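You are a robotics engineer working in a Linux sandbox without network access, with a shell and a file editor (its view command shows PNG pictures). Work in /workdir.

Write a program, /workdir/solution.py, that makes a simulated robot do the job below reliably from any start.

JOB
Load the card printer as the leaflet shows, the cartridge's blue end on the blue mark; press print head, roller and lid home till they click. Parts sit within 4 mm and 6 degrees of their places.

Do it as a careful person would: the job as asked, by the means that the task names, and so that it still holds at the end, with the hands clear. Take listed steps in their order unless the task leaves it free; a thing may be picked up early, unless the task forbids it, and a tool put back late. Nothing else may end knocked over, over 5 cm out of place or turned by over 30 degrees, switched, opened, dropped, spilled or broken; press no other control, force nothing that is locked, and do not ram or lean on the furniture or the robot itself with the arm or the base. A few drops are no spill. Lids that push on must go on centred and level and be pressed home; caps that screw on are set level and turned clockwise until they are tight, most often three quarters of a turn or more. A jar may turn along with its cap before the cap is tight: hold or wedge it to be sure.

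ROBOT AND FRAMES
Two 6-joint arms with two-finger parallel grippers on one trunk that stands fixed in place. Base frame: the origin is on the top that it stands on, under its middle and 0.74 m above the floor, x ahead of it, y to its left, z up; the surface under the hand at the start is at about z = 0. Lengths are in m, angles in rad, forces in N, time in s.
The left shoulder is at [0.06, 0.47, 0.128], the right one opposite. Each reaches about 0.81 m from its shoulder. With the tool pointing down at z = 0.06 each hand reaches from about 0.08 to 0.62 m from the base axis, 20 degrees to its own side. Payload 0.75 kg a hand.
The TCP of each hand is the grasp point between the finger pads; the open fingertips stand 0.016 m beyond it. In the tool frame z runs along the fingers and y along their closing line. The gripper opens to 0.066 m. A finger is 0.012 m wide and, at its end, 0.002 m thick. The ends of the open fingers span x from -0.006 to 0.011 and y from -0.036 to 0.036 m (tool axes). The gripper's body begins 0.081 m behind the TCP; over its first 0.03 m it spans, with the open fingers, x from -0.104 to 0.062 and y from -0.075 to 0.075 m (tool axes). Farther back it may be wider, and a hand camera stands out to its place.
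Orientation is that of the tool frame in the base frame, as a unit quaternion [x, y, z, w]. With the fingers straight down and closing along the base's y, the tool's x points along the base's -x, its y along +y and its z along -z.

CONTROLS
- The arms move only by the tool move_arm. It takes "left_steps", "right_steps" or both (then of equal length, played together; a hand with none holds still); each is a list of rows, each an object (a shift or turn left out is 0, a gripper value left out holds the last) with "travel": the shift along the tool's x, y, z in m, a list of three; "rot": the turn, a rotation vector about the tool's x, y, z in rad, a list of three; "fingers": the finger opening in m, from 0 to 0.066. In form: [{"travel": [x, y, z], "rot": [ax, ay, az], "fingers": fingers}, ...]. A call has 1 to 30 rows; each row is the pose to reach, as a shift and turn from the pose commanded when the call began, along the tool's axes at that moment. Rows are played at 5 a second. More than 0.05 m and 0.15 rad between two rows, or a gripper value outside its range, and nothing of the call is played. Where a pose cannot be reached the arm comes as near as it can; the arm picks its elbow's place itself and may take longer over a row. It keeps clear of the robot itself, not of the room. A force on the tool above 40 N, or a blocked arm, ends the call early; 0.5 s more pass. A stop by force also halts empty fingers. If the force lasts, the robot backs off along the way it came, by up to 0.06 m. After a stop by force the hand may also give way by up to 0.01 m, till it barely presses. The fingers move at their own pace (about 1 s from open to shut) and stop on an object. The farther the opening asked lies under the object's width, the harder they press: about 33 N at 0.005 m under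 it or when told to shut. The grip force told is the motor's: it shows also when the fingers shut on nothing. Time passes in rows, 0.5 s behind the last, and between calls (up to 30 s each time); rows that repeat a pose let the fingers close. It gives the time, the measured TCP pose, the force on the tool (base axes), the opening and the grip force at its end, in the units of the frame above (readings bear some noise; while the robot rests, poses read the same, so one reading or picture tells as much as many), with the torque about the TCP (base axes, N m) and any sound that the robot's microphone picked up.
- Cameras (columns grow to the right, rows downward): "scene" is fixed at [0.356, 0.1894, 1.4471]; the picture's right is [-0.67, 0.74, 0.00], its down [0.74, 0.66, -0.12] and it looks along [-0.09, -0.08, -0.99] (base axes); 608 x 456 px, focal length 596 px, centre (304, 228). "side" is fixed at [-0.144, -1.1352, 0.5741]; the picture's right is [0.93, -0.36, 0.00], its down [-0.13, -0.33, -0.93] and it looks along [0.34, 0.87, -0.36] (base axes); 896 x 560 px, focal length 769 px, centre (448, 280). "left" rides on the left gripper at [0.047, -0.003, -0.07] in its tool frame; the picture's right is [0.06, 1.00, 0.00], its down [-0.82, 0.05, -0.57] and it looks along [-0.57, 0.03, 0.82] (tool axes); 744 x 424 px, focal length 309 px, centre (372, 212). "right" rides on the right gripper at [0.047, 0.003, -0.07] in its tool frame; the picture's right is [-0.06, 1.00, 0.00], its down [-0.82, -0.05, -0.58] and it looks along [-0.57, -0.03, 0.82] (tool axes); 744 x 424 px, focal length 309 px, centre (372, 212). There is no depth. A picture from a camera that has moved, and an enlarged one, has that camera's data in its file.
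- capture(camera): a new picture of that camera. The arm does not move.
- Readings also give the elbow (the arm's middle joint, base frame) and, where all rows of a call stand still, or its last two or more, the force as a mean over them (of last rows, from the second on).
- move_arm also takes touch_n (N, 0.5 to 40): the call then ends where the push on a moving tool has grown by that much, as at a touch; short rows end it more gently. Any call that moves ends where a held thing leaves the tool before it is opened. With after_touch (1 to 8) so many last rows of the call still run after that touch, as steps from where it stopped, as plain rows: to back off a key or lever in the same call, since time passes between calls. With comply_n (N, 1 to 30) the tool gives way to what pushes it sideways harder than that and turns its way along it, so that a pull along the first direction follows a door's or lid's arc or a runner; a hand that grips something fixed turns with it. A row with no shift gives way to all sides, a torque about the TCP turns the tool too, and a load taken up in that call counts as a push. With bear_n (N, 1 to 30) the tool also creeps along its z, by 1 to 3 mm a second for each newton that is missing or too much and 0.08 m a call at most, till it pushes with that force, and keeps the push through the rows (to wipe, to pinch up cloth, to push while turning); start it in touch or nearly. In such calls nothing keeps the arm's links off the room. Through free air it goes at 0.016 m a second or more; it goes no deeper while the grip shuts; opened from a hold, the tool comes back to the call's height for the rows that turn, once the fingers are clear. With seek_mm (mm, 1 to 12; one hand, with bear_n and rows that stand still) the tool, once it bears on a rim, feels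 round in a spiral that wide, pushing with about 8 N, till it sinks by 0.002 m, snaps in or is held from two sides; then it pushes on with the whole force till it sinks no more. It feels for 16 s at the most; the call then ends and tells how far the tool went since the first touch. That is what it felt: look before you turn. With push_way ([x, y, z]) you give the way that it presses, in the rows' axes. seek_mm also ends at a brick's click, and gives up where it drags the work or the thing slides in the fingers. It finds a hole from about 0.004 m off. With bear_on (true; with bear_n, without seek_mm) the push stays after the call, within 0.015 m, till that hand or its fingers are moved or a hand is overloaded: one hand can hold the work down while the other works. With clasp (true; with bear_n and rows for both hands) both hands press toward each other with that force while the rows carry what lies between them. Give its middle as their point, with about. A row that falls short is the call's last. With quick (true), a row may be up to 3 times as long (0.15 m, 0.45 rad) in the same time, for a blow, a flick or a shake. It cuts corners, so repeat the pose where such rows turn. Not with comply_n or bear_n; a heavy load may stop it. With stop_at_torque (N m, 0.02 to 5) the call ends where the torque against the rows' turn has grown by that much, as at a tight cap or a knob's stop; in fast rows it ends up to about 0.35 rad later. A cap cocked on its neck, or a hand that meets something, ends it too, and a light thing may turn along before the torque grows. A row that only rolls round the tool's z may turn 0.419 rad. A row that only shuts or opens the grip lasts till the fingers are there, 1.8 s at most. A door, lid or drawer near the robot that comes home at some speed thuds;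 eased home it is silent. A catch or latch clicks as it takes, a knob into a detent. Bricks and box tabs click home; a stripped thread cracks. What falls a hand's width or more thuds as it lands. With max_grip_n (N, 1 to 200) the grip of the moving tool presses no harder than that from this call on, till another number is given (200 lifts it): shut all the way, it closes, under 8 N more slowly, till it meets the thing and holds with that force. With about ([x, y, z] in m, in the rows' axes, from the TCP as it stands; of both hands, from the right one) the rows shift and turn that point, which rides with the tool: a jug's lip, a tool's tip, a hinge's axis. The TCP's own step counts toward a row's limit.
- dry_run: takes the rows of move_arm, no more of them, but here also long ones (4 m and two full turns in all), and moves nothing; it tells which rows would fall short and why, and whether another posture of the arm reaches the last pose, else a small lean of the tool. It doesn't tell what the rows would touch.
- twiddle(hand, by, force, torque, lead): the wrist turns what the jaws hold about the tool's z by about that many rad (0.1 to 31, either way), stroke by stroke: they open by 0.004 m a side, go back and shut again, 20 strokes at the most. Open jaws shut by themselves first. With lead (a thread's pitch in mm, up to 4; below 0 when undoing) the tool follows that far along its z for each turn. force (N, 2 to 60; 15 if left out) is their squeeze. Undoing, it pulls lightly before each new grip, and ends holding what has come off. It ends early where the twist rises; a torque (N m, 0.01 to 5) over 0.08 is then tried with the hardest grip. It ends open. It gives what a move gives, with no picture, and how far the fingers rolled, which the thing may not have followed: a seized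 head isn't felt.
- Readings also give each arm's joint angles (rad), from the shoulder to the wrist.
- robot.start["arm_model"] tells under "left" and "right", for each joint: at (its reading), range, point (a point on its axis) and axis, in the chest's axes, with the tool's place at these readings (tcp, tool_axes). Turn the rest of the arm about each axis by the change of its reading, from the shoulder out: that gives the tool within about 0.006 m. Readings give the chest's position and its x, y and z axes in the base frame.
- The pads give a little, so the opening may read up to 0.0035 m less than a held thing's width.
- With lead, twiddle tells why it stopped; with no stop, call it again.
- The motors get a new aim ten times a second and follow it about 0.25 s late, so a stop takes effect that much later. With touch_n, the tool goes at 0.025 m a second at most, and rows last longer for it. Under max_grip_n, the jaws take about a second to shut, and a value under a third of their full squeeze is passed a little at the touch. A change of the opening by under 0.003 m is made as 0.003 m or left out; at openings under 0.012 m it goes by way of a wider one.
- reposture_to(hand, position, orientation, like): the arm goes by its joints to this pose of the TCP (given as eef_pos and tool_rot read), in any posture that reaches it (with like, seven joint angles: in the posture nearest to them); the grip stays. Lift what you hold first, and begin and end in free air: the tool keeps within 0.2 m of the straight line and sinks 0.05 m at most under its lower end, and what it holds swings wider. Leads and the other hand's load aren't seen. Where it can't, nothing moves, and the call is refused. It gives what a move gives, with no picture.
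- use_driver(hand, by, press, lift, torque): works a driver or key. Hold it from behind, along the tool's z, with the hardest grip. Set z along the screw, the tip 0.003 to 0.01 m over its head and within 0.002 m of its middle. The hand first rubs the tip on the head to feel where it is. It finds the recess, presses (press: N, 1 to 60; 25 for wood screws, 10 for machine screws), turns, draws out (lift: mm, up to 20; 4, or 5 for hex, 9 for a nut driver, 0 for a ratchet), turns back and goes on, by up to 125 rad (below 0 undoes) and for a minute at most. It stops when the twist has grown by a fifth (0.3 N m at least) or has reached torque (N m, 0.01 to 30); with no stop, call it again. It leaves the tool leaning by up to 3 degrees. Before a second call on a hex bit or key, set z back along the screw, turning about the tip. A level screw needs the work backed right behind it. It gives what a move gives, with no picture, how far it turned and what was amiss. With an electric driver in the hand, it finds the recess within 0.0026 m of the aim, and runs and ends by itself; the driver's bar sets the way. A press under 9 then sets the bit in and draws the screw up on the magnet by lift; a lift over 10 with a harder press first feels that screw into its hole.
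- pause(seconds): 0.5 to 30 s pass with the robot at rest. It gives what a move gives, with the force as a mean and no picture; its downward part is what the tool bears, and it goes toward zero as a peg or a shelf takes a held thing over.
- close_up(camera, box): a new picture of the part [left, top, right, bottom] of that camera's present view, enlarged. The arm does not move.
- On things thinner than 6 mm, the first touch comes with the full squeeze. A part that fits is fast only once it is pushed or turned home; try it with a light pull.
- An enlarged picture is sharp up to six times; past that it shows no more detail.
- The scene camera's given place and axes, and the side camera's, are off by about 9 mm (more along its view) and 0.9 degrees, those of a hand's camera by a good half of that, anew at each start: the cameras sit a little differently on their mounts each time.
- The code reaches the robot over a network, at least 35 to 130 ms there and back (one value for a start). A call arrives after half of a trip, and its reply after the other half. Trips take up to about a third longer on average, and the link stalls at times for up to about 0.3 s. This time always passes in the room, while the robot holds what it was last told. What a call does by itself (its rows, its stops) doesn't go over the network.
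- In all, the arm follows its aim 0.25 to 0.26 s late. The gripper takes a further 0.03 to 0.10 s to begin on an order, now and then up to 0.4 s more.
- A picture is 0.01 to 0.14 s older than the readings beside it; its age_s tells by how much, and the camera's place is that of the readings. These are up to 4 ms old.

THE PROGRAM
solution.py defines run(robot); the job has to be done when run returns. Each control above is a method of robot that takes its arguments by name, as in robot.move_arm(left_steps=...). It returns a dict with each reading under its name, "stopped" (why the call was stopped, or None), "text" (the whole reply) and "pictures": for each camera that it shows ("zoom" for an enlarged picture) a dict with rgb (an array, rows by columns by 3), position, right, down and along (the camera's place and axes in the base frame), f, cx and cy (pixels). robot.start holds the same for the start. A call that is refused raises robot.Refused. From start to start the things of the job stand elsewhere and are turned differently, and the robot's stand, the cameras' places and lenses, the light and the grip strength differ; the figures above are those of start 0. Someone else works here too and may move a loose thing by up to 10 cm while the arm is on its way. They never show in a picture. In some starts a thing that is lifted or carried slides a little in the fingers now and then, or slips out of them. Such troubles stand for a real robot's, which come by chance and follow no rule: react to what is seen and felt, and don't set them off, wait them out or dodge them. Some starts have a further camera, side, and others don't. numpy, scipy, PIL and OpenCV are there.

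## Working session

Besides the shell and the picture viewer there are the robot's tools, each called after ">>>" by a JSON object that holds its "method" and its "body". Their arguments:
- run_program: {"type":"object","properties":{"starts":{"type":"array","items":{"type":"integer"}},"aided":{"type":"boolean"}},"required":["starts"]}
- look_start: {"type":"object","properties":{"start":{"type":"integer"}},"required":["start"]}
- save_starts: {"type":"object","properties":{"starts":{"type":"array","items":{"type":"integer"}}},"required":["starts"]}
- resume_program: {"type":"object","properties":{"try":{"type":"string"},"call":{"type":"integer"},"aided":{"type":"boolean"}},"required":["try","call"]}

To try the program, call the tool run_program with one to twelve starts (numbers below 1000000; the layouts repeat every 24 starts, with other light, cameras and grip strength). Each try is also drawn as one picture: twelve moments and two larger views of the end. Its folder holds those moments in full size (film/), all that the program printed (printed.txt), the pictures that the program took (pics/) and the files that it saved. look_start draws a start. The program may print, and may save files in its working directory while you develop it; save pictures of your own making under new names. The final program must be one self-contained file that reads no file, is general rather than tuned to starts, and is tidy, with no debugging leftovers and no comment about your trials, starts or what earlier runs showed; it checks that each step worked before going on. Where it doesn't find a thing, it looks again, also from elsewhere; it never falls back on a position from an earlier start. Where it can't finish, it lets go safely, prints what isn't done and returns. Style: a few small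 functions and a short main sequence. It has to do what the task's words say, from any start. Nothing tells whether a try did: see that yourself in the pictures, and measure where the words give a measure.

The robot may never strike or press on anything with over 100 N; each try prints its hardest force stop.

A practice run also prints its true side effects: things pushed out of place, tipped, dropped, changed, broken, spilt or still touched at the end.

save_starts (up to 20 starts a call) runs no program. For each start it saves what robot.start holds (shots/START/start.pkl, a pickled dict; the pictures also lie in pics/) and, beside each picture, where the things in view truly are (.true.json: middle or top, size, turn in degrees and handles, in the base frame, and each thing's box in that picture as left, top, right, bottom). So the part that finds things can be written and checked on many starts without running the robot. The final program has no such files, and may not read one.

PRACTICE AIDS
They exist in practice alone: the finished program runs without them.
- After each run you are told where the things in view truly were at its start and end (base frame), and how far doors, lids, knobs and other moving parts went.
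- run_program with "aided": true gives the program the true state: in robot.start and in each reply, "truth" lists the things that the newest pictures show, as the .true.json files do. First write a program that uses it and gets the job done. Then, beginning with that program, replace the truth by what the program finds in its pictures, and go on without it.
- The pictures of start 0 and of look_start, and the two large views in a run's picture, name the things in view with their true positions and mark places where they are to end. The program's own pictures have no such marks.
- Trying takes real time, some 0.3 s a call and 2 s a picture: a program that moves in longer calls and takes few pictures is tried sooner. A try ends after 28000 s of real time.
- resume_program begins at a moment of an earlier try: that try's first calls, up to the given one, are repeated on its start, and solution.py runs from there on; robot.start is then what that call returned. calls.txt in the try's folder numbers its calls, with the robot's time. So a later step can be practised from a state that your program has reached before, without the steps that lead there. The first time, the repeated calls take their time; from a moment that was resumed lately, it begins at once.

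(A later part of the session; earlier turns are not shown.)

```bash
cd /workdir && cat src/a_geometry.py src/b_shapes.py
```

```text
"""Load the card printer: print head, roller, cartridge, lid, hopper, card pack, weight."""
import collections
import functools
import itertools
import re

import cv2
import numpy as np
from numpy.linalg import inv, norm
from scipy.spatial.transform import Rotation

MM, DEG = 1e-3, np.pi / 180
EYE = np.eye(4)


# ---------------------------------------------------------------- poses and kinematics

def shift(x=0., y=0., z=0.):
    T = np.eye(4)
    T[:3, 3] = x, y, z
    return T


def turn(axis, angle):
    i, j = (axis + 1) % 3, (axis + 2) % 3
    T = np.eye(4)
    T[i, i] = T[j, j] = np.cos(angle)
    T[j, i] = np.sin(angle)
    T[i, j] = -T[j, i]
    return T


def twist(x):
    T = shift(*x[:3])
    T[:3, :3] = Rotation.from_rotvec(x[3:]).as_matrix()
    return T


def untwist(T):
    return np.r_[T[:3, 3], Rotation.from_matrix(T[:3, :3]).as_rotvec()]


def gap(A, B):
    """Shift and turn, in base axes, that take pose A to pose B."""
    return np.r_[B[:3, 3] - A[:3, 3], untwist(B @ inv(A))[3:]]


def moved(T, x):
    return shift(*T[:3, 3]) @ twist(x) @ shift(*-T[:3, 3]) @ T


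def between(A, B, share):
    return moved(A, gap(A, B) * share)


def spreads(mm, degrees):
    """Three shifts and three turns, from one figure for all or one for each."""
    return np.r_[np.ones(3) * mm * MM, np.ones(3) * degrees * DEG]


def adjoint(T):
    R = T[:3, :3]
    return np.block([[R, np.cross(T[:3, 3], R.T).T], [np.zeros((3, 3)), R]])


def apply(T, points):
    return points @ T[:3, :3].T + T[:3, 3]


def unit(v):
    return v / (norm(v, axis=-1, keepdims=True) + 1e-12)


SIDE = {'left': 1, 'right': -1}
DOWN = turn(1, np.pi)
FLANGE = shift(0.1997) @ turn(1, np.pi / 2)
LOWEST = np.array([-1.0, -1.6, 0.6, -1.9, 0.3, -2.9])
HIGHEST = np.array([2.0, 1.12, 2.85, 1.9, 2.1, 2.9])


def links(side, q):
    steps = (shift(0.06, 0.47 * side, 0.128) @ turn(2, -side * q[0]), turn(1, q[1]),
             shift(0.06, 0, 0.3) @ turn(1, q[2] - np.pi / 2), shift(0.2) @ turn(0, -side * q[3]),
             shift(0.1) @ turn(1, q[4]), turn(0, -side * q[5]), FLANGE)
    return list(itertools.accumulate(steps, np.matmul))


def tool_pose(side, q):
    return links(side, q)[-1]


def jacobian(side, q):
    """How the joints shift and turn the tool, in base axes about the base's origin."""
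    frames = links(side, q)
    axes = np.array([F[:3, k] * (1 if k == 1 else -side) for F, k in zip(frames, (2, 1, 1, 0, 1, 0))])
    return np.vstack([np.cross([F[:3, 3] for F in frames[:6]], axes).T, axes.T])


def joint_angles(side, T):
    """The elbow-up posture for each tool pose in T; a stretched arm where it is too far."""
    F = np.moveaxis(T @ inv(FLANGE), (-2, -1), (0, 1))
    x, y, z = F[0, 3] - 0.06, F[1, 3] - 0.47 * side, F[2, 3] - 0.128
    upper, crook = np.hypot(0.06, 0.3), np.arctan2(0.06, 0.3)
    bend = np.arccos(np.clip((x * x + y * y + z * z - upper ** 2 - 0.09) / (0.6 * upper), -1, 1))
    waist, elbow = np.arctan2(y, x), bend + crook
    shoulder = np.arctan2(np.hypot(x, y), z) - np.arctan2(0.3 * np.sin(bend), upper + 0.3 * np.cos(bend)) - crook
    out, across = np.cos(waist) * F[0] + np.sin(waist) * F[1], np.cos(waist) * F[1] - np.sin(waist) * F[0]
    c, s = np.sin(shoulder + elbow), -np.cos(shoulder + elbow)
    along, up = c * out - s * F[2], s * out + c * F[2]
    return np.stack([-side * waist, shoulder, elbow, -side * np.arctan2(across[0], -up[0]),
                     np.arccos(np.clip(along[0], -1, 1)), -side * np.arctan2(along[1], along[2])], -1)


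def corners(x, y, z):
    return MM * np.array(list(itertools.product(x, y, z)), float)


def wedge(*ends):
    """Eight corners of a piece of finger from its two ends: z, x and y of the inner side, x and y of the outer."""
    return MM * np.array([(x, y, z) for z, *sides in ends for xs, y in (sides[:2], sides[2:]) for x in xs])


PAD = shift(3.5 * MM, 0, 13 * MM)
KNUCKLE, ROOT = (-36, (-20, 27), 5, (-12, 19), 24.5), (-52, (-25, 32), 2, (-17, 24), 27)
FINGER = [wedge((15.7, (-1.5, 8.5), 0, (-1.5, 8.5), 2), KNUCKLE), wedge(KNUCKLE, ROOT),
          wedge(ROOT, (-78, (-25, 30), 2, (-17, 22), 27))]
HAND = [corners((-21, 21), (-75, 75), (-106, -78)), corners((20, 63), (-15, 15), (-102, -77)),
        corners((-112, -20), (-28, 28), (-145, -93)), corners((-32, 32), (-38, 38), (-230, -100))]
LIMBS = [(0, corners((-75, 75), (-75, 75), (-128, 25))), (1, corners((-25, 45), (-30, 30), (0, 325))),
         (2, corners((-30, 290), (-35, 35), (-28, 28)))]


def finger_pieces(width):
    return [(piece + [0, width / 2, 0]) * [1, g, 1] for piece in FINGER for g in (-1, 1)]


def arm_pieces(side, q, width):
    """The whole arm as convex pieces of eight corners."""
    frames = links(side, q)
    return ([apply(frames[-1], piece) for piece in finger_pieces(width) + HAND]
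            + [apply(frames[i], piece) for i, piece in LIMBS])
# ---------------------------------------------------------------- what the things look like

# Bounds on log(red / green), log(green / blue) and log(brightness / the table's), after white balance.
COLOURS = {
    'table': ((-0.30, -0.05), (0.03, 0.28), (-0.9, 0.6)),
    'green': ((-3.0, -0.42), (0.18, 3.0), (-3, 3)),
    'yellow': ((-0.08, 0.33), (0.55, 4.0), (-3, 3)),
    'orange': ((0.32, 0.95), (0.38, 4.0), (-3, 3)),
    'red': ((0.45, 3.0), (-0.15, 0.36), (-3, 3)),
    'blue': ((-1.2, -0.2), (-2.0, -0.3), (-3, 3)),
    'slate': ((-0.36, -0.05), (-0.34, -0.08), (-1.5, 0.15)),
    'white': ((-0.05, 0.12), (-0.1, 0.14), (-0.25, 3)),
    'grey': ((-0.09, 0.12), (-0.14, 0.08), (-1.6, 0.5)),
    'dark': ((-0.12, 0.12), (-0.16, 0.10), (-3, -0.3)),
}
ANY, BEHIND = len(COLOURS), len(COLOURS) + 1
TINT = {name: i for i, name in enumerate(COLOURS)} | {None: ANY}


def span(half, middle=0):
    return middle - half, middle + half


class Shape:
    """A thing as coloured boxes, with points every `pitch` along its edges. Sizes are given in mm."""

    def __init__(self, pitch):
        self.pitch, self.edges = pitch, np.zeros((0, 14))
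        self.boxes, self.tints = np.zeros((0, 2, 3)), []

    def edge(self, a, b, faces=(0, 0, 1, 0, 0, 1), radius=0, weight=1):
        a, b = np.array(a, float), np.array(b, float)
        n = max(1, round(norm(b - a) / self.pitch))
        points = a + (0.04 + 0.92 * (np.arange(n)[:, None] + 0.5) / n) * (b - a)
        rest = np.tile(np.r_[unit(b - a), faces, radius * MM, weight], (n, 1))
        self.edges = np.vstack([self.edges, np.hstack([points * MM, rest])])

    def rectangle(self, x, y, z, weight=1):
        corners = [(x[0], y[0], z), (x[1], y[0], z), (x[1], y[1], z), (x[0], y[1], z)]
        for i in range(4):
            self.edge(corners[i - 1], corners[i], weight=weight)

    def box(self, x, y, z, colour=None):
        self.boxes = np.concatenate([self.boxes, np.sort([x, y, z]).T[None] * MM])
        self.tints.append(TINT[colour])

    def block(self, x, y, z, colour=None, radius=0, joined='', weight=1):
        """A box with its edges, but for those of the faces in `joined` (x, y, z: low; X, Y, Z: high)."""
        self.box(x, y, z, colour)
        ends, axes = np.sort([x, y, z]), np.eye(3)
        for k, a, b in itertools.product(range(3), (0, 1), (0, 1)):
            i, j = (k + 1) % 3, (k + 2) % 3
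            if 'xyzXYZ'[i + 3 * a] not in joined and 'xyzXYZ'[j + 3 * b] not in joined:
                p = axes[i] * ends[i, a] + axes[j] * ends[j, b]
                faces = np.r_[axes[i] * (2 * a - 1), axes[j] * (2 * b - 1)]
                self.edge(p + axes[k] * ends[k, 0], p + axes[k] * ends[k, 1], faces, radius, weight)

    def walls(self, y, hx, hy, thick, z, colour):
        for g in (-1, 1):
            self.box((g * hx, g * (hx + thick)), span(hy + thick, y), z, colour)
            self.box(span(hx + thick), (y + g * hy, y + g * (hy + thick)), z, colour)

    def socket(self, y, hx, hy, z, thick, colour):
        """A low frame with a bevel inside; z holds the heights of its foot, bevel and top."""
        self.walls(y, hx, hy, thick, z[:2], colour)
        self.walls(y, hx + thick - 1, hy + thick - 1, 1, z[1:], colour)
        for grow, height, weight in ((0, z[0], 1), (0, z[1], 0.5), (thick, z[0], 1), (thick, z[2], 1)):
            self.rectangle(span(hx + grow), span(hy + grow, y), height, weight)

    def bounds(self):
        return np.array([self.boxes[:, 0].min(0), self.boxes[:, 1].max(0)])

    def outline(self, eye):
        """Edge points as seen from `eye`: on the rounded edge, on the sharp one, direction, weight."""
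        sharp, along, n1, n2 = (self.edges[:, i:i + 3] for i in (0, 3, 6, 9))
        radius, weight = self.edges[:, 12:13], self.edges[:, 13]
        sight = unit(eye - sharp)
        a, b = (n1 * sight).sum(1), (n2 * sight).sum(1)
        out = unit(np.cross(along, sight))
        out = np.where((a * b < 0)[:, None], out * np.sign((out * (n1 + n2)).sum(1))[:, None], unit(n1 + n2))
        crease = np.where(a * b < 0, 1, np.clip(1 - radius[:, 0] / (2 * MM), 0, 1))
        return sharp + radius * (out - n1 - n2), sharp, along, weight * crease * (np.maximum(a, b) > 0)

    def cast(self, eye, points, grow=0.):
        """For rays from `eye`: where each first meets a box (1 is at its point), and that box's colour."""
        slope = 1 / (points - eye + 1e-12)
        near, far = -np.inf, np.inf
        for k in range(3):
            a = (self.boxes[:, 0, k] - grow - eye[k]) * slope[:, k:k + 1]
            b = (self.boxes[:, 1, k] + grow - eye[k]) * slope[:, k:k + 1]
            near, far = np.maximum(near, np.minimum(a, b)), np.minimum(far, np.maximum(a, b))
        near = np.where((near < far) & (far > 0), near, np.inf)
        first = near.min(1)
        return first, np.where(np.isinf(first), BEHIND, np.array(self.tints)[near.argmin(1)])


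FLOOR, BAY, HEAD_Y, ROLLER_Y, TRAY_Y = 60.6, 65, 85, -3, -110


def printer_shape():
    s = Shape(7)
    s.block(span(75), span(175), (2, 60), 'white', 8, weight=0.3)
    s.block(span(68), span(104, BAY), (60, 98.5), joined='z')
    s.boxes, s.tints = s.boxes[:1], s.tints[:1]
    s.walls(BAY, 58, 94, 10, (60, 98.5), 'white')
    s.walls(BAY, 58, 94, 4.1, (98.5, 105), 'dark')
    s.walls(BAY, 58, 94, 6.1, (98.5, 99), 'dark')
    s.box(span(58), span(94, BAY), (60, FLOOR), 'dark')
    s.box(span(32), span(48, TRAY_Y), (60, 60.3), 'dark')
    for grow, z in ((0, 98.5), (0, 105), (4.1, 105), (6.1, 98.5)):
        s.rectangle(span(58 + grow), span(94 + grow, BAY), z, 0.5)
    for y, colour in ((HEAD_Y - 40, 'blue'), (HEAD_Y + 40, 'orange')):
        s.box(span(20), span(14, y), (60, FLOOR + 0.3), colour)
        s.rectangle(span(20), span(14, y), FLOOR + 0.3, 3)
    s.socket(HEAD_Y, 30.5, 12.5, (FLOOR, 64.5, 67.8), 3.1, 'green')
    s.socket(ROLLER_Y, 33.5, 10.5, (FLOOR, 64.5, 67.8), 3.1, 'yellow')
    s.socket(HEAD_Y, 38.5, 60.5, (FLOOR, 67.7, 72), 3.1, 'dark')
    s.socket(TRAY_Y, 31.6, 47.6, (60.2, 66, 72), 3.1, 'dark')
    return s


def head_shape():
    s = Shape(2.5)
    s.block(span(12), span(30), (0, 9), None, 0.5)
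    s.block(span(6), span(14), (7, 29), 'green', 2, 'z', 2)
    s.rectangle(span(6), span(14), 9.3, 2)
    for y in (-27, -23, -19, 19, 23, 27):
        s.block(span(10), span(0.8, y), (9, 14.2), joined='z', weight=0.3)
    return s


def roller_shape():
    s = Shape(2.5)
    s.block(span(10), span(33), (18.7, 21.8), 'yellow', 0.6)
    s.block(span(6), span(14), (20, 43.8), 'yellow', 2, 'z')
    for g in (-1, 1):
        s.block(span(10), (30 * g, 33 * g), (0, 18.7), 'yellow', 0.6, 'Z')
        s.box(span(5.5 + 1.8 * g), span(30), span(5.5 - 1.8 * g, 9.4))
        for k in (-1, 1):
            s.edge((8 * g, -29, 9.4 + 8 * k), (8 * g, 29, 9.4 + 8 * k), (g, 0, 0, 0, 0, k), 8, 0.4)
    return s


def cartridge_shape():
    s = Shape(4)
    for g, colour in ((-1, 'blue'), (1, 'orange')):
        s.block((35 * g, 38 * g), span(60), (0, 38), None, 0.8, weight=0.6)
        s.block(span(38), (22 * g, 58 * g), (38, 41), colour, 0.8)
    s.block(span(38), span(7), (38, 41), 'grey', 0.8)
    s.block(span(17), span(6), (39, 62), 'grey', 2, 'z')
    s.box(span(35), span(52), (12, 35))
    return s


def plate_shape(x, y, thick, radius, tab, top, colour, pitch):
    s = Shape(pitch)
    s.block(span(x), span(y), (0, thick), colour, radius)
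    if tab:
        s.block(span(6), span(tab), (thick - 2, top), colour, 2, 'z')
    return s


def hopper_shape():
    s = Shape(4)
    s.block(span(31), span(47), (0, 3), 'grey', joined='yY')
    for g, k in itertools.product((-1, 1), (-1, 1)):
        s.block((28 * k, 31 * k), (22 * g, 47 * g), (0, 50), 'grey', joined='yY'[g > 0] + 'Z')
        s.block((30.3 * k, 31 * k), (22 * g, 47 * g), (50, 56), 'grey', joined='Xx'[k > 0] + 'z')
        s.edge((28 * k, 22 * g, 50), (28 * k, 44 * g, 50))
    for g in (-1, 1):
        s.block(span(31), (44 * g, 47 * g), (0, 50), 'grey', joined='Yy'[g > 0] + 'Z')
        s.block(span(31), (46.3 * g, 47 * g), (50, 56), 'grey', joined='Yy'[g > 0] + 'z')
        for z in (3, 50):
            s.edge((-28, 44 * g, z), (28, 44 * g, z))
    return s


def fingers_shape(width):
    s = Shape(2)
    s.box(span(0.1), span(width / MM / 2), (20, 20.2))
    for g in (-1, 1):
        for a, b, weight in (((8.5, 0, 15.7), (-1.4, 0, 15.7), 3), ((-1.4, 0, 15.7), (-17.4, 4.4, -30), 1),
                             ((8.5, 1.9, 15.7), (16.7, 19.7, -25), 1)):
            s.edge(*(np.add([a, b], [0, width / MM / 2, 0]) * [1, g, 1]), (0, 0, -1, 0, 0, -1), weight=weight)
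    return s


def leaflet_shape():
    s = Shape(12)
    s.block(span(150), span(210), (-2, 0), 'white', joined='z')
    return s


SHAPES = {'printer': printer_shape(), 'head': head_shape(), 'roller': roller_shape(), 'cartridge': cartridge_shape(),
          'lid': plate_shape(68, 104, 32, 0.1, 30, 56, 'slate', 6), 'hopper': hopper_shape(),
          'pack': plate_shape(27, 43, 30, 0.4, 0, 0, 'white', 4),
          'weight': plate_shape(26, 42, 10, 1.5, 18, 34, 'red', 4), 'leaflet': leaflet_shape()}


def lying(name, axis, degrees):
    R = turn(axis, degrees * DEG)
    return shift(z=-min(apply(R, corners(*box.T / MM))[:, 2].min() for box in SHAPES[name].boxes)) @ R


# The ways in which each thing rests on a level top, with how rare each is, and the colour by which it is first picked out.
RESTS = {name: [(EYE, 0)] for name in SHAPES} | {'leaflet': [(shift(z=0.133) @ turn(1, -60 * DEG), 0)]}
RESTS['head'] += [(lying('head', 1, 90), 0), (lying('head', 1, 107), 0.04)]
RESTS['roller'] += [(lying('roller', 1, 90), 0), (lying('roller', 1, 101), 0.05), (lying('roller', 0, 90), 0.04)]
RESTS['cartridge'] += [(lying('cartridge', 1, 90), 0.04), (lying('cartridge', 1, -90), 0.04)]
RESTS['pack'] += [(lying('pack', 1, 90), 0.03), (lying('pack', 0, 90), 0.04)]
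KEY_COLOUR = {'printer': None, 'leaflet': None, 'lid': ['slate'], 'cartridge': ['blue', 'orange'], 'weight': ['red'],
              'roller': ['yellow'], 'head': ['green'], 'pack': ['white'], 'hopper': ['grey', 'white']}
SMALL = 'head', 'roller'
POLE = corners((-48, 48), (-48, 48), (0, 80))
```

```bash
cd /workdir && cat src/c_vision.py src/d_belief.py src/e_arm.py
```

```text
# ---------------------------------------------------------------- finding things in pictures

def table_colour(rgb, fallback):
    r, g, b = pixels = rgb[::3, ::3].reshape(-1, 3).T.astype(float)
    green = (g > 1.035 * r) & (g < 1.3 * r) & (g > 1.1 * b) & (g < 1.4 * b) & (g > 70) & (g < 245)
    return np.median(pixels[:, green], axis=1) if green.mean() > 0.06 else fallback


class View:
    """One picture of the named camera, made ready for matching. `free` marks what nothing hides."""

    def __init__(self, camera, rgb, f, centre, table, free=None):
        self.camera, self.rgb, self.f, self.centre, self.table = camera, rgb, f, np.array(centre), table
        self.free = np.ones(rgb.shape[:2], np.uint8) if free is None else free
        smooth = cv2.GaussianBlur(rgb.astype(np.float32), (0, 0), 0.7)
        self.tone = np.sqrt(smooth / 255 + 0.02)
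        gains = np.array([0.87, 1, 0.89]) * table[1] / table
        glare = (smooth.max(2) > 232) & (smooth.min(2) > np.clip(1.2 * table[2], 195, 235))
        r, g, b = np.log(np.where(glare[..., None], 255, smooth * gains) + 10).transpose(2, 0, 1)
        cues = (r - g, g - b, (r + g + b) / 3 - np.log(0.92 * table[1] + 10))
        self.colours = np.ones((BEHIND + 1,) + g.shape, np.float32)
        for layer, bounds in zip(self.colours, COLOURS.values()):
            for cue, (low, high), soft in zip(cues, bounds, (0.07, 0.07, 0.25)):
                layer *= np.clip(0.7 + np.minimum(cue - low, high - cue) / soft, 0, 1)
        self.smaller = {}

    def pixels(self, points):
        return self.centre + self.f * points[..., :2] / np.maximum(points[..., 2:], 1e-3)

    def rays(self, uv):
        return np.concatenate([(uv - self.centre) / self.f, np.ones_like(uv[..., :1])], -1)

    def at(self, uv):
        h, w = self.free.shape
        return np.round(uv[..., 1]).astype(int).clip(0, h - 1), np.round(uv[..., 0]).astype(int).clip(0, w - 1)

    def shows(self, uv, hidden_too=False):
        inside = (uv > 2).all(-1) & (uv < np.array(self.free.shape[::-1]) - 3).all(-1)
        return inside & (hidden_too | (self.free[self.at(uv)] > 0))

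    def blank(self, points, grow=3):
        """Mark the outline of these points (camera frame) as hidden."""
        ahead, behind = points[points[:, 2] > 0.005], points[points[:, 2] <= 0.005]
        if len(ahead) == 0:
            return
        cuts = [a + (b - a) * (a[2] - 0.005) / (a[2] - b[2]) for a in ahead for b in behind]
        hull = cv2.convexHull(self.pixels(np.array([*ahead, *cuts])).clip(-30000, 30000).astype(np.int32))
        cv2.fillConvexPoly(self.free, hull, 0)
        cv2.polylines(self.free, [hull], True, 0, 2 * grow)

    def shrunk(self, k):
        """This view at 1/k of its size, with a map of edges for each of eight directions."""
        if k not in self.smaller:
            h, w = np.array(self.free.shape) // k
            rgb, free = (cv2.resize(a[:h * k, :w * k], (w, h), interpolation=cv2.INTER_AREA)
                         for a in (self.rgb, self.free))
            small = View(self.camera, rgb, self.f / k, (self.centre + 0.5) / k - 0.5, self.table, free)
            gx, gy = cv2.Sobel(small.tone, -1, 1, 0) / 4, cv2.Sobel(small.tone, -1, 0, 1) / 4
            slopes = [norm(gx * np.cos(a) + gy * np.sin(a), axis=2) for a in np.arange(8) * np.pi / 8]
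            clear = [(slopes[i] - slopes[i - 4] - 0.01).clip(0).astype(np.float32) for i in range(8)]
            small.edges = [cv2.GaussianBlur(cv2.dilate(g / (g + 0.04), np.ones((3, 3))), (0, 0), 0.8) for g in clear]
            self.smaller[k] = small
        return self.smaller[k]


def seen_edges(shape, view, M, others=(), whole=False):
    """The shape's edge points that show at pose M (camera frame): points, pixels, normals, weights."""
    eye = inv(M)[:3, 3]
    points, sharp, along, weight = shape.outline(eye)
    ahead = apply(M, points)
    uv = view.pixels(ahead)
    k = np.flatnonzero((weight > 0) & (ahead[:, 2] > 0.02) & (whole | view.shows(uv)))
    k = k[shape.cast(eye, sharp[k], -0.25 * MM)[0] > 1]
    for other, B in others:
        k = k[other.cast(inv(B)[:3, 3], apply(inv(B), ahead[k]), MM)[0] > 1]
    step = unit(view.pixels(apply(M, points[k] + along[k] * MM)) - uv[k])
    return points[k], uv[k], step[:, ::-1] * [-1, 1], weight[k]


def tints_at(shape, view, M, uv, grow=0.):
    return shape.cast(inv(M)[:3, 3], apply(inv(M), view.rays(uv)), grow)[1]


def edge_candidates(shape, view, M, uv, normal, reach):
    """Across each edge point: the offsets (pixels) of the likeliest edges in the picture, and how likely they are."""
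    steps = np.arange(-reach - 2, reach + 3)
    line = uv[:, None] + steps[:, None] * normal[:, None]
    beside = normal[:, None, ::-1] * [2, -2]
    tone = sum(cv2.remap(view.tone, (line + k * beside).astype(np.float32), None, cv2.INTER_LINEAR,
                         borderMode=cv2.BORDER_REPLICATE) for k in (-1, 0, 1)) / 3
    slope = norm(tone[:, 2:] - tone[:, :-2], axis=2)
    before, here, after = slope[:, :-2], slope[:, 1:-1], slope[:, 2:]
    peak = (here >= before) & (here > after)
    offsets = steps[2:-2] + peak * 0.5 * (after - before) / np.maximum(2 * here - before - after, 1e-6)
    a, b = (tints_at(shape, view, M, uv + k * normal)[:, None] for k in (-2, 2))
    rows, columns = view.at(line)
    like_a, like_b = view.colours[a, rows, columns], view.colours[b, rows, columns]
    side_a = np.where((a >= ANY) & (b < ANY), 1 - 0.8 * like_b[:, :-4], like_a[:, :-4])
    side_b = np.where((b >= ANY) & (a < ANY), 1 - 0.8 * like_a[:, 4:], like_b[:, 4:])
    likely = peak * ((here - 0.012) / (here + 0.03)).clip(0) * (0.35 + 0.65 * side_a) * (0.35 + 0.65 * side_b)
    best = np.argsort(-likely, axis=1)[:, :5]
    return np.take_along_axis(offsets, best, 1), np.take_along_axis(likely, best, 1), np.where(a == b, 0.5, 1)[:, 0]


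def fit(shape, view, M, prior, doubt, others, reaches):
    """Lay the shape's edges on the picture's, from pose M (camera frame); `doubt` is the covariance of the prior pose.

    Gives the pose, a score and the information that the picture holds on the pose.
    """
    stiff, random = inv(doubt), np.random.default_rng(0)
    for reach in reaches:
        points, uv, normal, weight = seen_edges(shape, view, M, others)
        if len(points) < 12:
            return M, 0., 0 * stiff
        offsets, likely, worth = edge_candidates(shape, view, M, uv, normal, reach)
        weight = weight * worth
        ahead = apply(M, points)
        push = np.c_[normal, -(normal * ahead[:, :2]).sum(1) / ahead[:, 2]] * view.f / ahead[:, 2:] @ M[:3, :3]
        J, away = np.c_[push, np.cross(points, push)], untwist(inv(prior) @ M)
        weight *= min(1, 60 / weight.sum())
        spread = np.linalg.cholesky(inv(J.T @ J / len(J) * 6 / (0.45 * reach) ** 2 + stiff))
        x = random.normal(size=(40 if reach > 3 else 1, 6)) @ spread.T
        x[0] = 0
        for blur in np.r_[np.geomspace(max(0.25 * reach, 0.8), 0.8, 7), 0.8]:
            match = likely * np.exp(-0.5 * ((offsets - (x @ J.T)[..., None]) / blur) ** 2)
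            share = weight[:, None] * match / (match.sum(2, keepdims=True) + 0.15) / blur ** 2
            H = (J.T * share.sum(2)[:, None]) @ J + stiff
            x = np.linalg.solve(H, ((share * offsets).sum(2) @ J - stiff @ away)[..., None])[..., 0]
        best = np.argmax(0.5 * np.log(match.sum(2) + 0.15) @ weight - 0.5 * ((x + away) @ stiff * (x + away)).sum(1))
        M = M @ twist(x[best])
    return M, match[best].max(1) @ weight / weight.sum(), H[best] - stiff


def apparent_size(shape, view, M):
    return min(norm(np.diff(shape.bounds(), axis=0)) * view.f / norm(apply(M, shape.bounds().mean(0))), 500)


def slide(shape, view, M, radius, others=(), behind='table'):
    """Slide the shape's picture at pose M by up to `radius` (m at its distance): the best score and pixel shift."""
    k = max(1, int(apparent_size(shape, view, M) / 70))
    small = view.shrunk(k)
    r = int(min(radius * small.f / max(apply(M, shape.bounds().mean(0))[2], 0.05), 60)) + 1
    _, uv, normal, weight = seen_edges(shape, small, M, others, True)
    near = np.flatnonzero((uv > -r).all(1) & (uv < np.array(small.free.shape[::-1]) + r).all(1))
    uv, normal, weight = (a[near[::1 + len(near) // 300]] for a in (uv, normal, weight))
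    if len(uv) < 12:
        return -1., np.zeros(2)
    spots = np.vstack([uv + s * normal for s in (-2.5, 2.5)] + [uv[::2] + s * normal[::2] for s in (-7, 7)])
    tints = tints_at(shape, small, M, spots)
    tints[tints == BEHIND] = TINT[behind]
    bins = np.round(np.arctan2(normal[:, 1], normal[:, 0]) / np.pi * 8).astype(int) % 8
    layers = [(small.edges[b], uv[bins == b], weight[bins == b] / weight.sum(), 0.3) for b in set(bins)]
    groups = set(tints) - {ANY}
    layers += [(small.colours[t], spots[tints == t], np.full((tints == t).sum(), 1 / (tints == t).sum() / len(groups)),
                0.5 if t == TINT[behind] else 0.25) for t in groups]
    low = np.floor(spots.min(0)).astype(int) - r - 1
    extent = tuple(int(v) for v in np.ceil(spots.max(0)).astype(int) + r + 2 - low)
    window = np.float32([[1, 0, -low[0]], [0, 1, -low[1]]])
    free = cv2.warpAffine(small.free, window, extent) > 0
    total = 0
    for layer, where, share, unseen in layers:
        layer = np.where(free, cv2.warpAffine(layer, window, extent), np.float32(unseen))
        for (u, v), s in zip(np.round(where).astype(int) - low - r, share.astype(np.float32)):
            total = total + s * layer[v:v + 2 * r + 1, u:u + 2 * r + 1]
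    v, u = np.unravel_index(total.argmax(), total.shape)
    return total[v, u] / 2, k * np.array([u - r, v - r], float)


def nudged(shape, view, M, doubt, by):
    """The likeliest pose whose picture lies `by` pixels from that of pose M."""
    middle = shape.bounds().mean(0)
    goal = view.pixels(apply(M, middle)) + by
    for _ in range(2):
        here = view.pixels(apply(M, middle))
        J = np.array([view.pixels(apply(M @ twist(x), middle)) - here for x in np.eye(6) * 1e-5]).T * 1e5
        M = M @ twist(doubt @ J.T @ np.linalg.solve(J @ doubt @ J.T + np.eye(2), goal - here))
    return M


def guesses_around(shape, M, doubt):
    """Poses near M, so spread that one of them looks like the true one but for a shift across the picture."""
    middle, steps = shift(*shape.bounds().mean(0)), np.zeros((4, 6))
    doubt, ahead = adjoint(inv(middle)) @ doubt @ adjoint(inv(middle)).T, (M @ middle)[:3, 3]
    steps[0, :3], steps[1:, 3:] = ahead @ M[:3, :3] / (0.08 * ahead @ ahead), np.eye(3) / (6 * DEG)
    variances, axes = np.linalg.eigh(steps @ doubt @ steps.T)
    grid = itertools.product(*(np.arange(-n, n + 1) for n in (1.5 * np.sqrt(variances)).astype(int)))
    return [M @ middle @ twist(doubt @ steps.T @ axes @ (k / variances)) @ inv(middle)
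            for k in grid if np.square(k) @ (1 / variances) < 2.3]


def overlap(shape, view, M, tints):
    """A function that tells how well the shape at a pose near M explains where the view has these colours."""
    outline = view.pixels(apply(M, shape.edges[:, :3])).clip(0, view.free.shape[::-1])
    step = apparent_size(shape, view, M) / 90
    uv = np.mgrid[tuple(slice(a - 40, b + 40, step) for a, b in zip(outline.min(0), outline.max(0)))].T
    uv = (uv + np.random.default_rng(0).uniform(0, step, uv.shape)).reshape(-1, 2)
    uv = uv[view.shows(uv)]
    seen = view.colours[tints].max(0)[view.at(uv)]

    def share(M):
        due = np.isin(tints_at(shape, view, M, uv, -0.4 * MM), tints)
        return seen @ due / (np.maximum(seen, due).sum() + 20)
    return share


def search(shape, view, guesses, doubt, others=(), behind='table', bonus=lambda M: 0):
    """The best match near any of the guessed poses (camera frame): its score, pose and information."""
    lever = adjoint(shift(*-shape.bounds().mean(0)))[:3]
    radius = 2 * np.sqrt(np.linalg.eigvalsh(lever @ doubt @ lever.T)[-1])
    slid = [(*slide(shape, view, M, radius, others, behind), M) for M in guesses]
    found = []
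    for _, by, M in sorted(slid, key=lambda item: -item[0] - bonus(item[2]))[:3 + len(slid) // 40]:
        reach = int(np.clip(apparent_size(shape, view, M) / 18, 4, 14))
        M, edges, information = fit(shape, view, nudged(shape, view, M, doubt, by), M, doubt, others, (reach, reach, 4, 3))
        found.append((0.5 * edges + 0.5 * slide(shape, view, M, 0, others, behind)[0], M, information))
    return max(found, key=lambda item: item[0] + bonus(item[1]))
# ---------------------------------------------------------------- where everything is

class Belief:
    """A Kalman filter over a tree of frames: the things, the cameras, and the errors of the arms' readings."""

    SLACK, BLUR = spreads(0.7, 0.15), spreads(0.4, 0.2)

    def __init__(self):
        self.parent, self.local, self.slot, self.readings, self.offsets = {}, {}, {}, {}, {}
        self.P = np.zeros((0, 0))

    def put(self, name, parent, local, sigma):
        """Set a frame anew in its parent; `sigma` holds its doubt in the parent's axes."""
        if name not in self.slot:
            self.slot[name], self.P = slice(len(self.P), len(self.P) + 6), np.pad(self.P, (0, 6))
        k, axes = self.slot[name], np.kron(np.eye(2), local[:3, :3])
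        self.parent[name], self.local[name] = parent, local
        self.P[k], self.P[:, k] = 0, 0
        self.P[k, k] = axes.T @ np.diag(np.square(sigma)) @ axes

    def loosen(self, name, sigma, pivot=EYE):
        """Allow for a frame having moved by about `sigma`, in the axes of a pivot that is given in its own."""
        self.P[self.slot[name], self.slot[name]] += adjoint(pivot) * np.square(sigma) @ adjoint(pivot).T

    def add_arm(self, hand, q, camera):
        self.put(hand + ' base', None, EYE, spreads((5, 4, 2), 0.2))
        self.put(hand + ' joints', None, EYE, [0.018, 0.008, 0.01, 0.045, 0.025, 0.035])
        self.put(hand, hand + ' base', EYE, self.SLACK)
        self.put(hand + ' camera', hand, inv(tool_pose(SIDE[hand], q)) @ camera, np.zeros(6))
        self.loosen(hand + ' camera', spreads((3.5, 3.5, 7), 0.5))
        self.readings[hand], self.offsets[hand] = q, np.zeros(6)

    def read(self, hand, q):
        """Take new joint readings; what was known of the hand's slack fades with the way gone."""
        kept, k = np.exp(-norm(q - self.readings[hand]) / 0.6), self.slot[hand]
        self.readings[hand], self.local[hand] = q, twist(kept * untwist(self.local[hand]))
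        self.P[k] *= kept
        self.P[:, k] *= kept
        self.P[k, k] += np.diag((1 - kept ** 2) * self.SLACK ** 2)

    def locate(self, name):
        """A frame's pose in the base frame, and how the errors shift and turn it there."""
        if name is None:
            return EYE, np.zeros((6, len(self.P)))
        T, G = self.locate(self.parent[name])
        if name in SIDE:
            q = self.readings[name] + self.offsets[name]
            G[:, self.slot[name + ' joints']] = adjoint(T) @ jacobian(SIDE[name], q)
            T = T @ tool_pose(SIDE[name], q)
        T = T @ self.local[name]
        G[:, self.slot[name]] = adjoint(T)
        return T, G

    def pose(self, name):
        return self.locate(name)[0]

    def relate(self, name, frame):
        """A frame's pose in another, and how the errors move it there, in its own axes."""
        (T, G), (C, F) = self.locate(name), self.locate(frame)
        return inv(C) @ T, adjoint(inv(T)) @ (G - F)

    def expect(self, name, frame):
        M, J = self.relate(name, frame)
        return M, J @ self.P @ J.T

    def learn(self, name, camera, M, information, blur=1, limit=30):
        """Take in a pose that a camera saw, unless it is too unlikely."""
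        expected, J = self.relate(name, camera)
        news = untwist(inv(expected) @ M)
        blur = np.diag((blur * self.BLUR) ** 2 + (0.05 * np.repeat([norm(news[:3]), norm(news[3:])], 3)) ** 2)
        W = information @ inv(np.eye(6) + (blur + J @ self.P @ J.T) @ information)
        self.surprise = news @ W @ news
        if self.surprise > limit:
            return False
        gain = self.P @ J.T @ W
        self.P = self.P - gain @ J @ self.P
        self.P, change = (self.P + self.P.T) / 2, gain @ news
        for frame, k in self.slot.items():
            self.local[frame] = self.local[frame] @ twist(change[k])
        for hand in SIDE:
            self.offsets[hand] = self.offsets[hand] + change[self.slot[hand + ' joints']]
        return True

    def posture(self, hand, T):
        """The joint readings at which the tool is truly at T."""
        T = inv(self.local[hand + ' base']) @ T @ inv(self.local[hand])
        return joint_angles(SIDE[hand], T) - self.offsets[hand]

    def tool(self, hand, q):
        return self.local[hand + ' base'] @ tool_pose(SIDE[hand], q + self.offsets[hand]) @ self.local[hand]
# ---------------------------------------------------------------- moving a soft arm

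class Trouble(Exception):
    """A step did not work, and can be tried again."""


class Hopeless(Exception):
    """The job cannot go on."""


YIELD = 1 / np.array([72, 255, 235, 65, 72, 12])
FRICTION = MM * np.array([4.5, 11, 7, 2, 1.5, 5.5])
OPEN = 0.066


def read_posture(reply, hand):
    T = shift(*reply[hand + '_eef_pos'])
    T[:3, :3] = Rotation.from_quat(reply[hand + '_tool_rot']).as_matrix()
    return joint_angles(SIDE[hand], T)


def strides(side, a, b, step):
    """Postures from a (left out) to b, at most `step` apart in the tool's place and three times that in rad."""
    for n in itertools.count(1):
        postures = np.linspace(a, b, n + 1)
        poses = [tool_pose(side, q) for q in postures]
        if max(norm(untwist(inv(A) @ B) / [1, 1, 1, 3, 3, 3]) for A, B in zip(poses, poses[1:])) < step:
            return list(postures[1:])


class Arm:
    """Commands joint postures ahead of sag and friction, and learns what its commands still miss by."""

    def __init__(self, robot, belief, hand):
        self.robot, self.belief, self.hand, self.side = robot, belief, hand, SIDE[hand]
        self.q = self.goal = read_posture(robot.start, hand)
        self.width, self.clicked, self.hold = robot.start[hand + '_width'], False, None
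        self.way, self.doubt = np.zeros(6), 9.
        self.aim = self.order(self.q, 0)

    def order(self, q, push):
        """The command that holds posture q while the pads push down with `push` newtons."""
        tool, J = tool_pose(self.side, q), jacobian(self.side, q)
        loads = ((apply(tool, np.array([-0.01, 0, -0.16])), 9.5), ((tool @ PAD)[:3, 3], -push))
        torque = sum(J.T @ np.r_[0, 0, up, np.cross(point, [0, 0, up])] for point, up in loads)
        return q + FRICTION * self.way + YIELD * torque

    def follow(self, postures, push=0., free=True, **options):
        """Go through the postures; `free` says that nothing is touched at the end."""
        orders, start = [self.aim], self.q
        for q, force in zip(postures, np.ones(len(postures)) * push):
            self.way = np.where(abs(q - self.goal) > 0.5 * MM, np.sign(q - self.goal), self.way)
            self.goal = q
            orders += strides(self.side, orders[-1], self.order(q, force), 0.032)
        for i in range(1, len(orders), 26):
            if self.play(orders[i:i + 26], **options):
                self.goal, self.way, self.doubt = self.q, np.zeros(6), 9.
                self.aim = self.order(self.q, 0)
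                raise Trouble(f'the {self.hand} arm was stopped: {self.reply["stopped"]}')
        self.doubt += 0.5 + 2 * norm(self.q - start)
        if free:
            self.doubt /= 1 + self.doubt
            self.aim = self.aim + self.doubt * (self.order(self.q, 0) - self.aim)

    def play(self, orders, fingers=None, **options):
        back = inv(tool_pose(self.side, self.aim))
        steps = [untwist(back @ tool_pose(self.side, q)) for q in orders]
        rows = [{'travel': list(x[:3]), 'rot': list(x[3:])} | ({} if fingers is None else {'fingers': fingers})
                for x in steps]
        self.reply = self.robot.move_arm(**{self.hand + '_steps': rows}, **options)
        self.aim, self.q = orders[-1], read_posture(self.reply, self.hand)
        self.width = self.reply[self.hand + '_width']
        self.clicked |= bool(re.search('heard:.*(snap|click)', self.reply['text']))
        self.belief.read(self.hand, self.q)
        return self.reply['stopped']

    def grip(self, opening, **options):
        before = np.inf
        while abs(self.width - opening) > 1.5 * MM and abs(self.width - before) > 0.3 * MM:
            before = self.width
            self.play([self.aim] * 3, fingers=opening, **options)

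    def line(self, T, step=0.015, **options):
        """Take the tool straight to T."""
        A = self.belief.tool(self.hand, self.goal)
        n = 1 + int(norm(gap(A, T) / [1, 1, 1, 3, 3, 3]) / step)
        self.follow([self.belief.posture(self.hand, between(A, T, min(i / n, 1))) for i in range(1, n + 2)], **options)

    def settle(self, T, tolerance, rise, tries=6):
        """Come down to T with all joints on the move, again and again till the tool rests close enough."""
        for _ in range(tries):
            goal = self.belief.posture(self.hand, T)
            back = self.belief.posture(self.hand, shift(z=rise) @ T) - goal
            run_up = np.where(back < 0, -1, 1) * (0.012 - abs(back)).clip(0)
            self.follow([goal + a * back + b * run_up for a, b in ((1, 1), (1, 1), (0.8, 0.5), (0.6, 0), (0.3, 0), (0, 0), (0, 0))])
            miss = gap(self.belief.tool(self.hand, self.q), T)[:3]
            if norm(miss * [1, 1, 0.5]) < tolerance or miss[2] < -5 * MM:
                break

    def holds(self, thickness):
        return abs(self.width + 0.8 * MM - thickness) < min(3 * MM, 0.45 * thickness)
```

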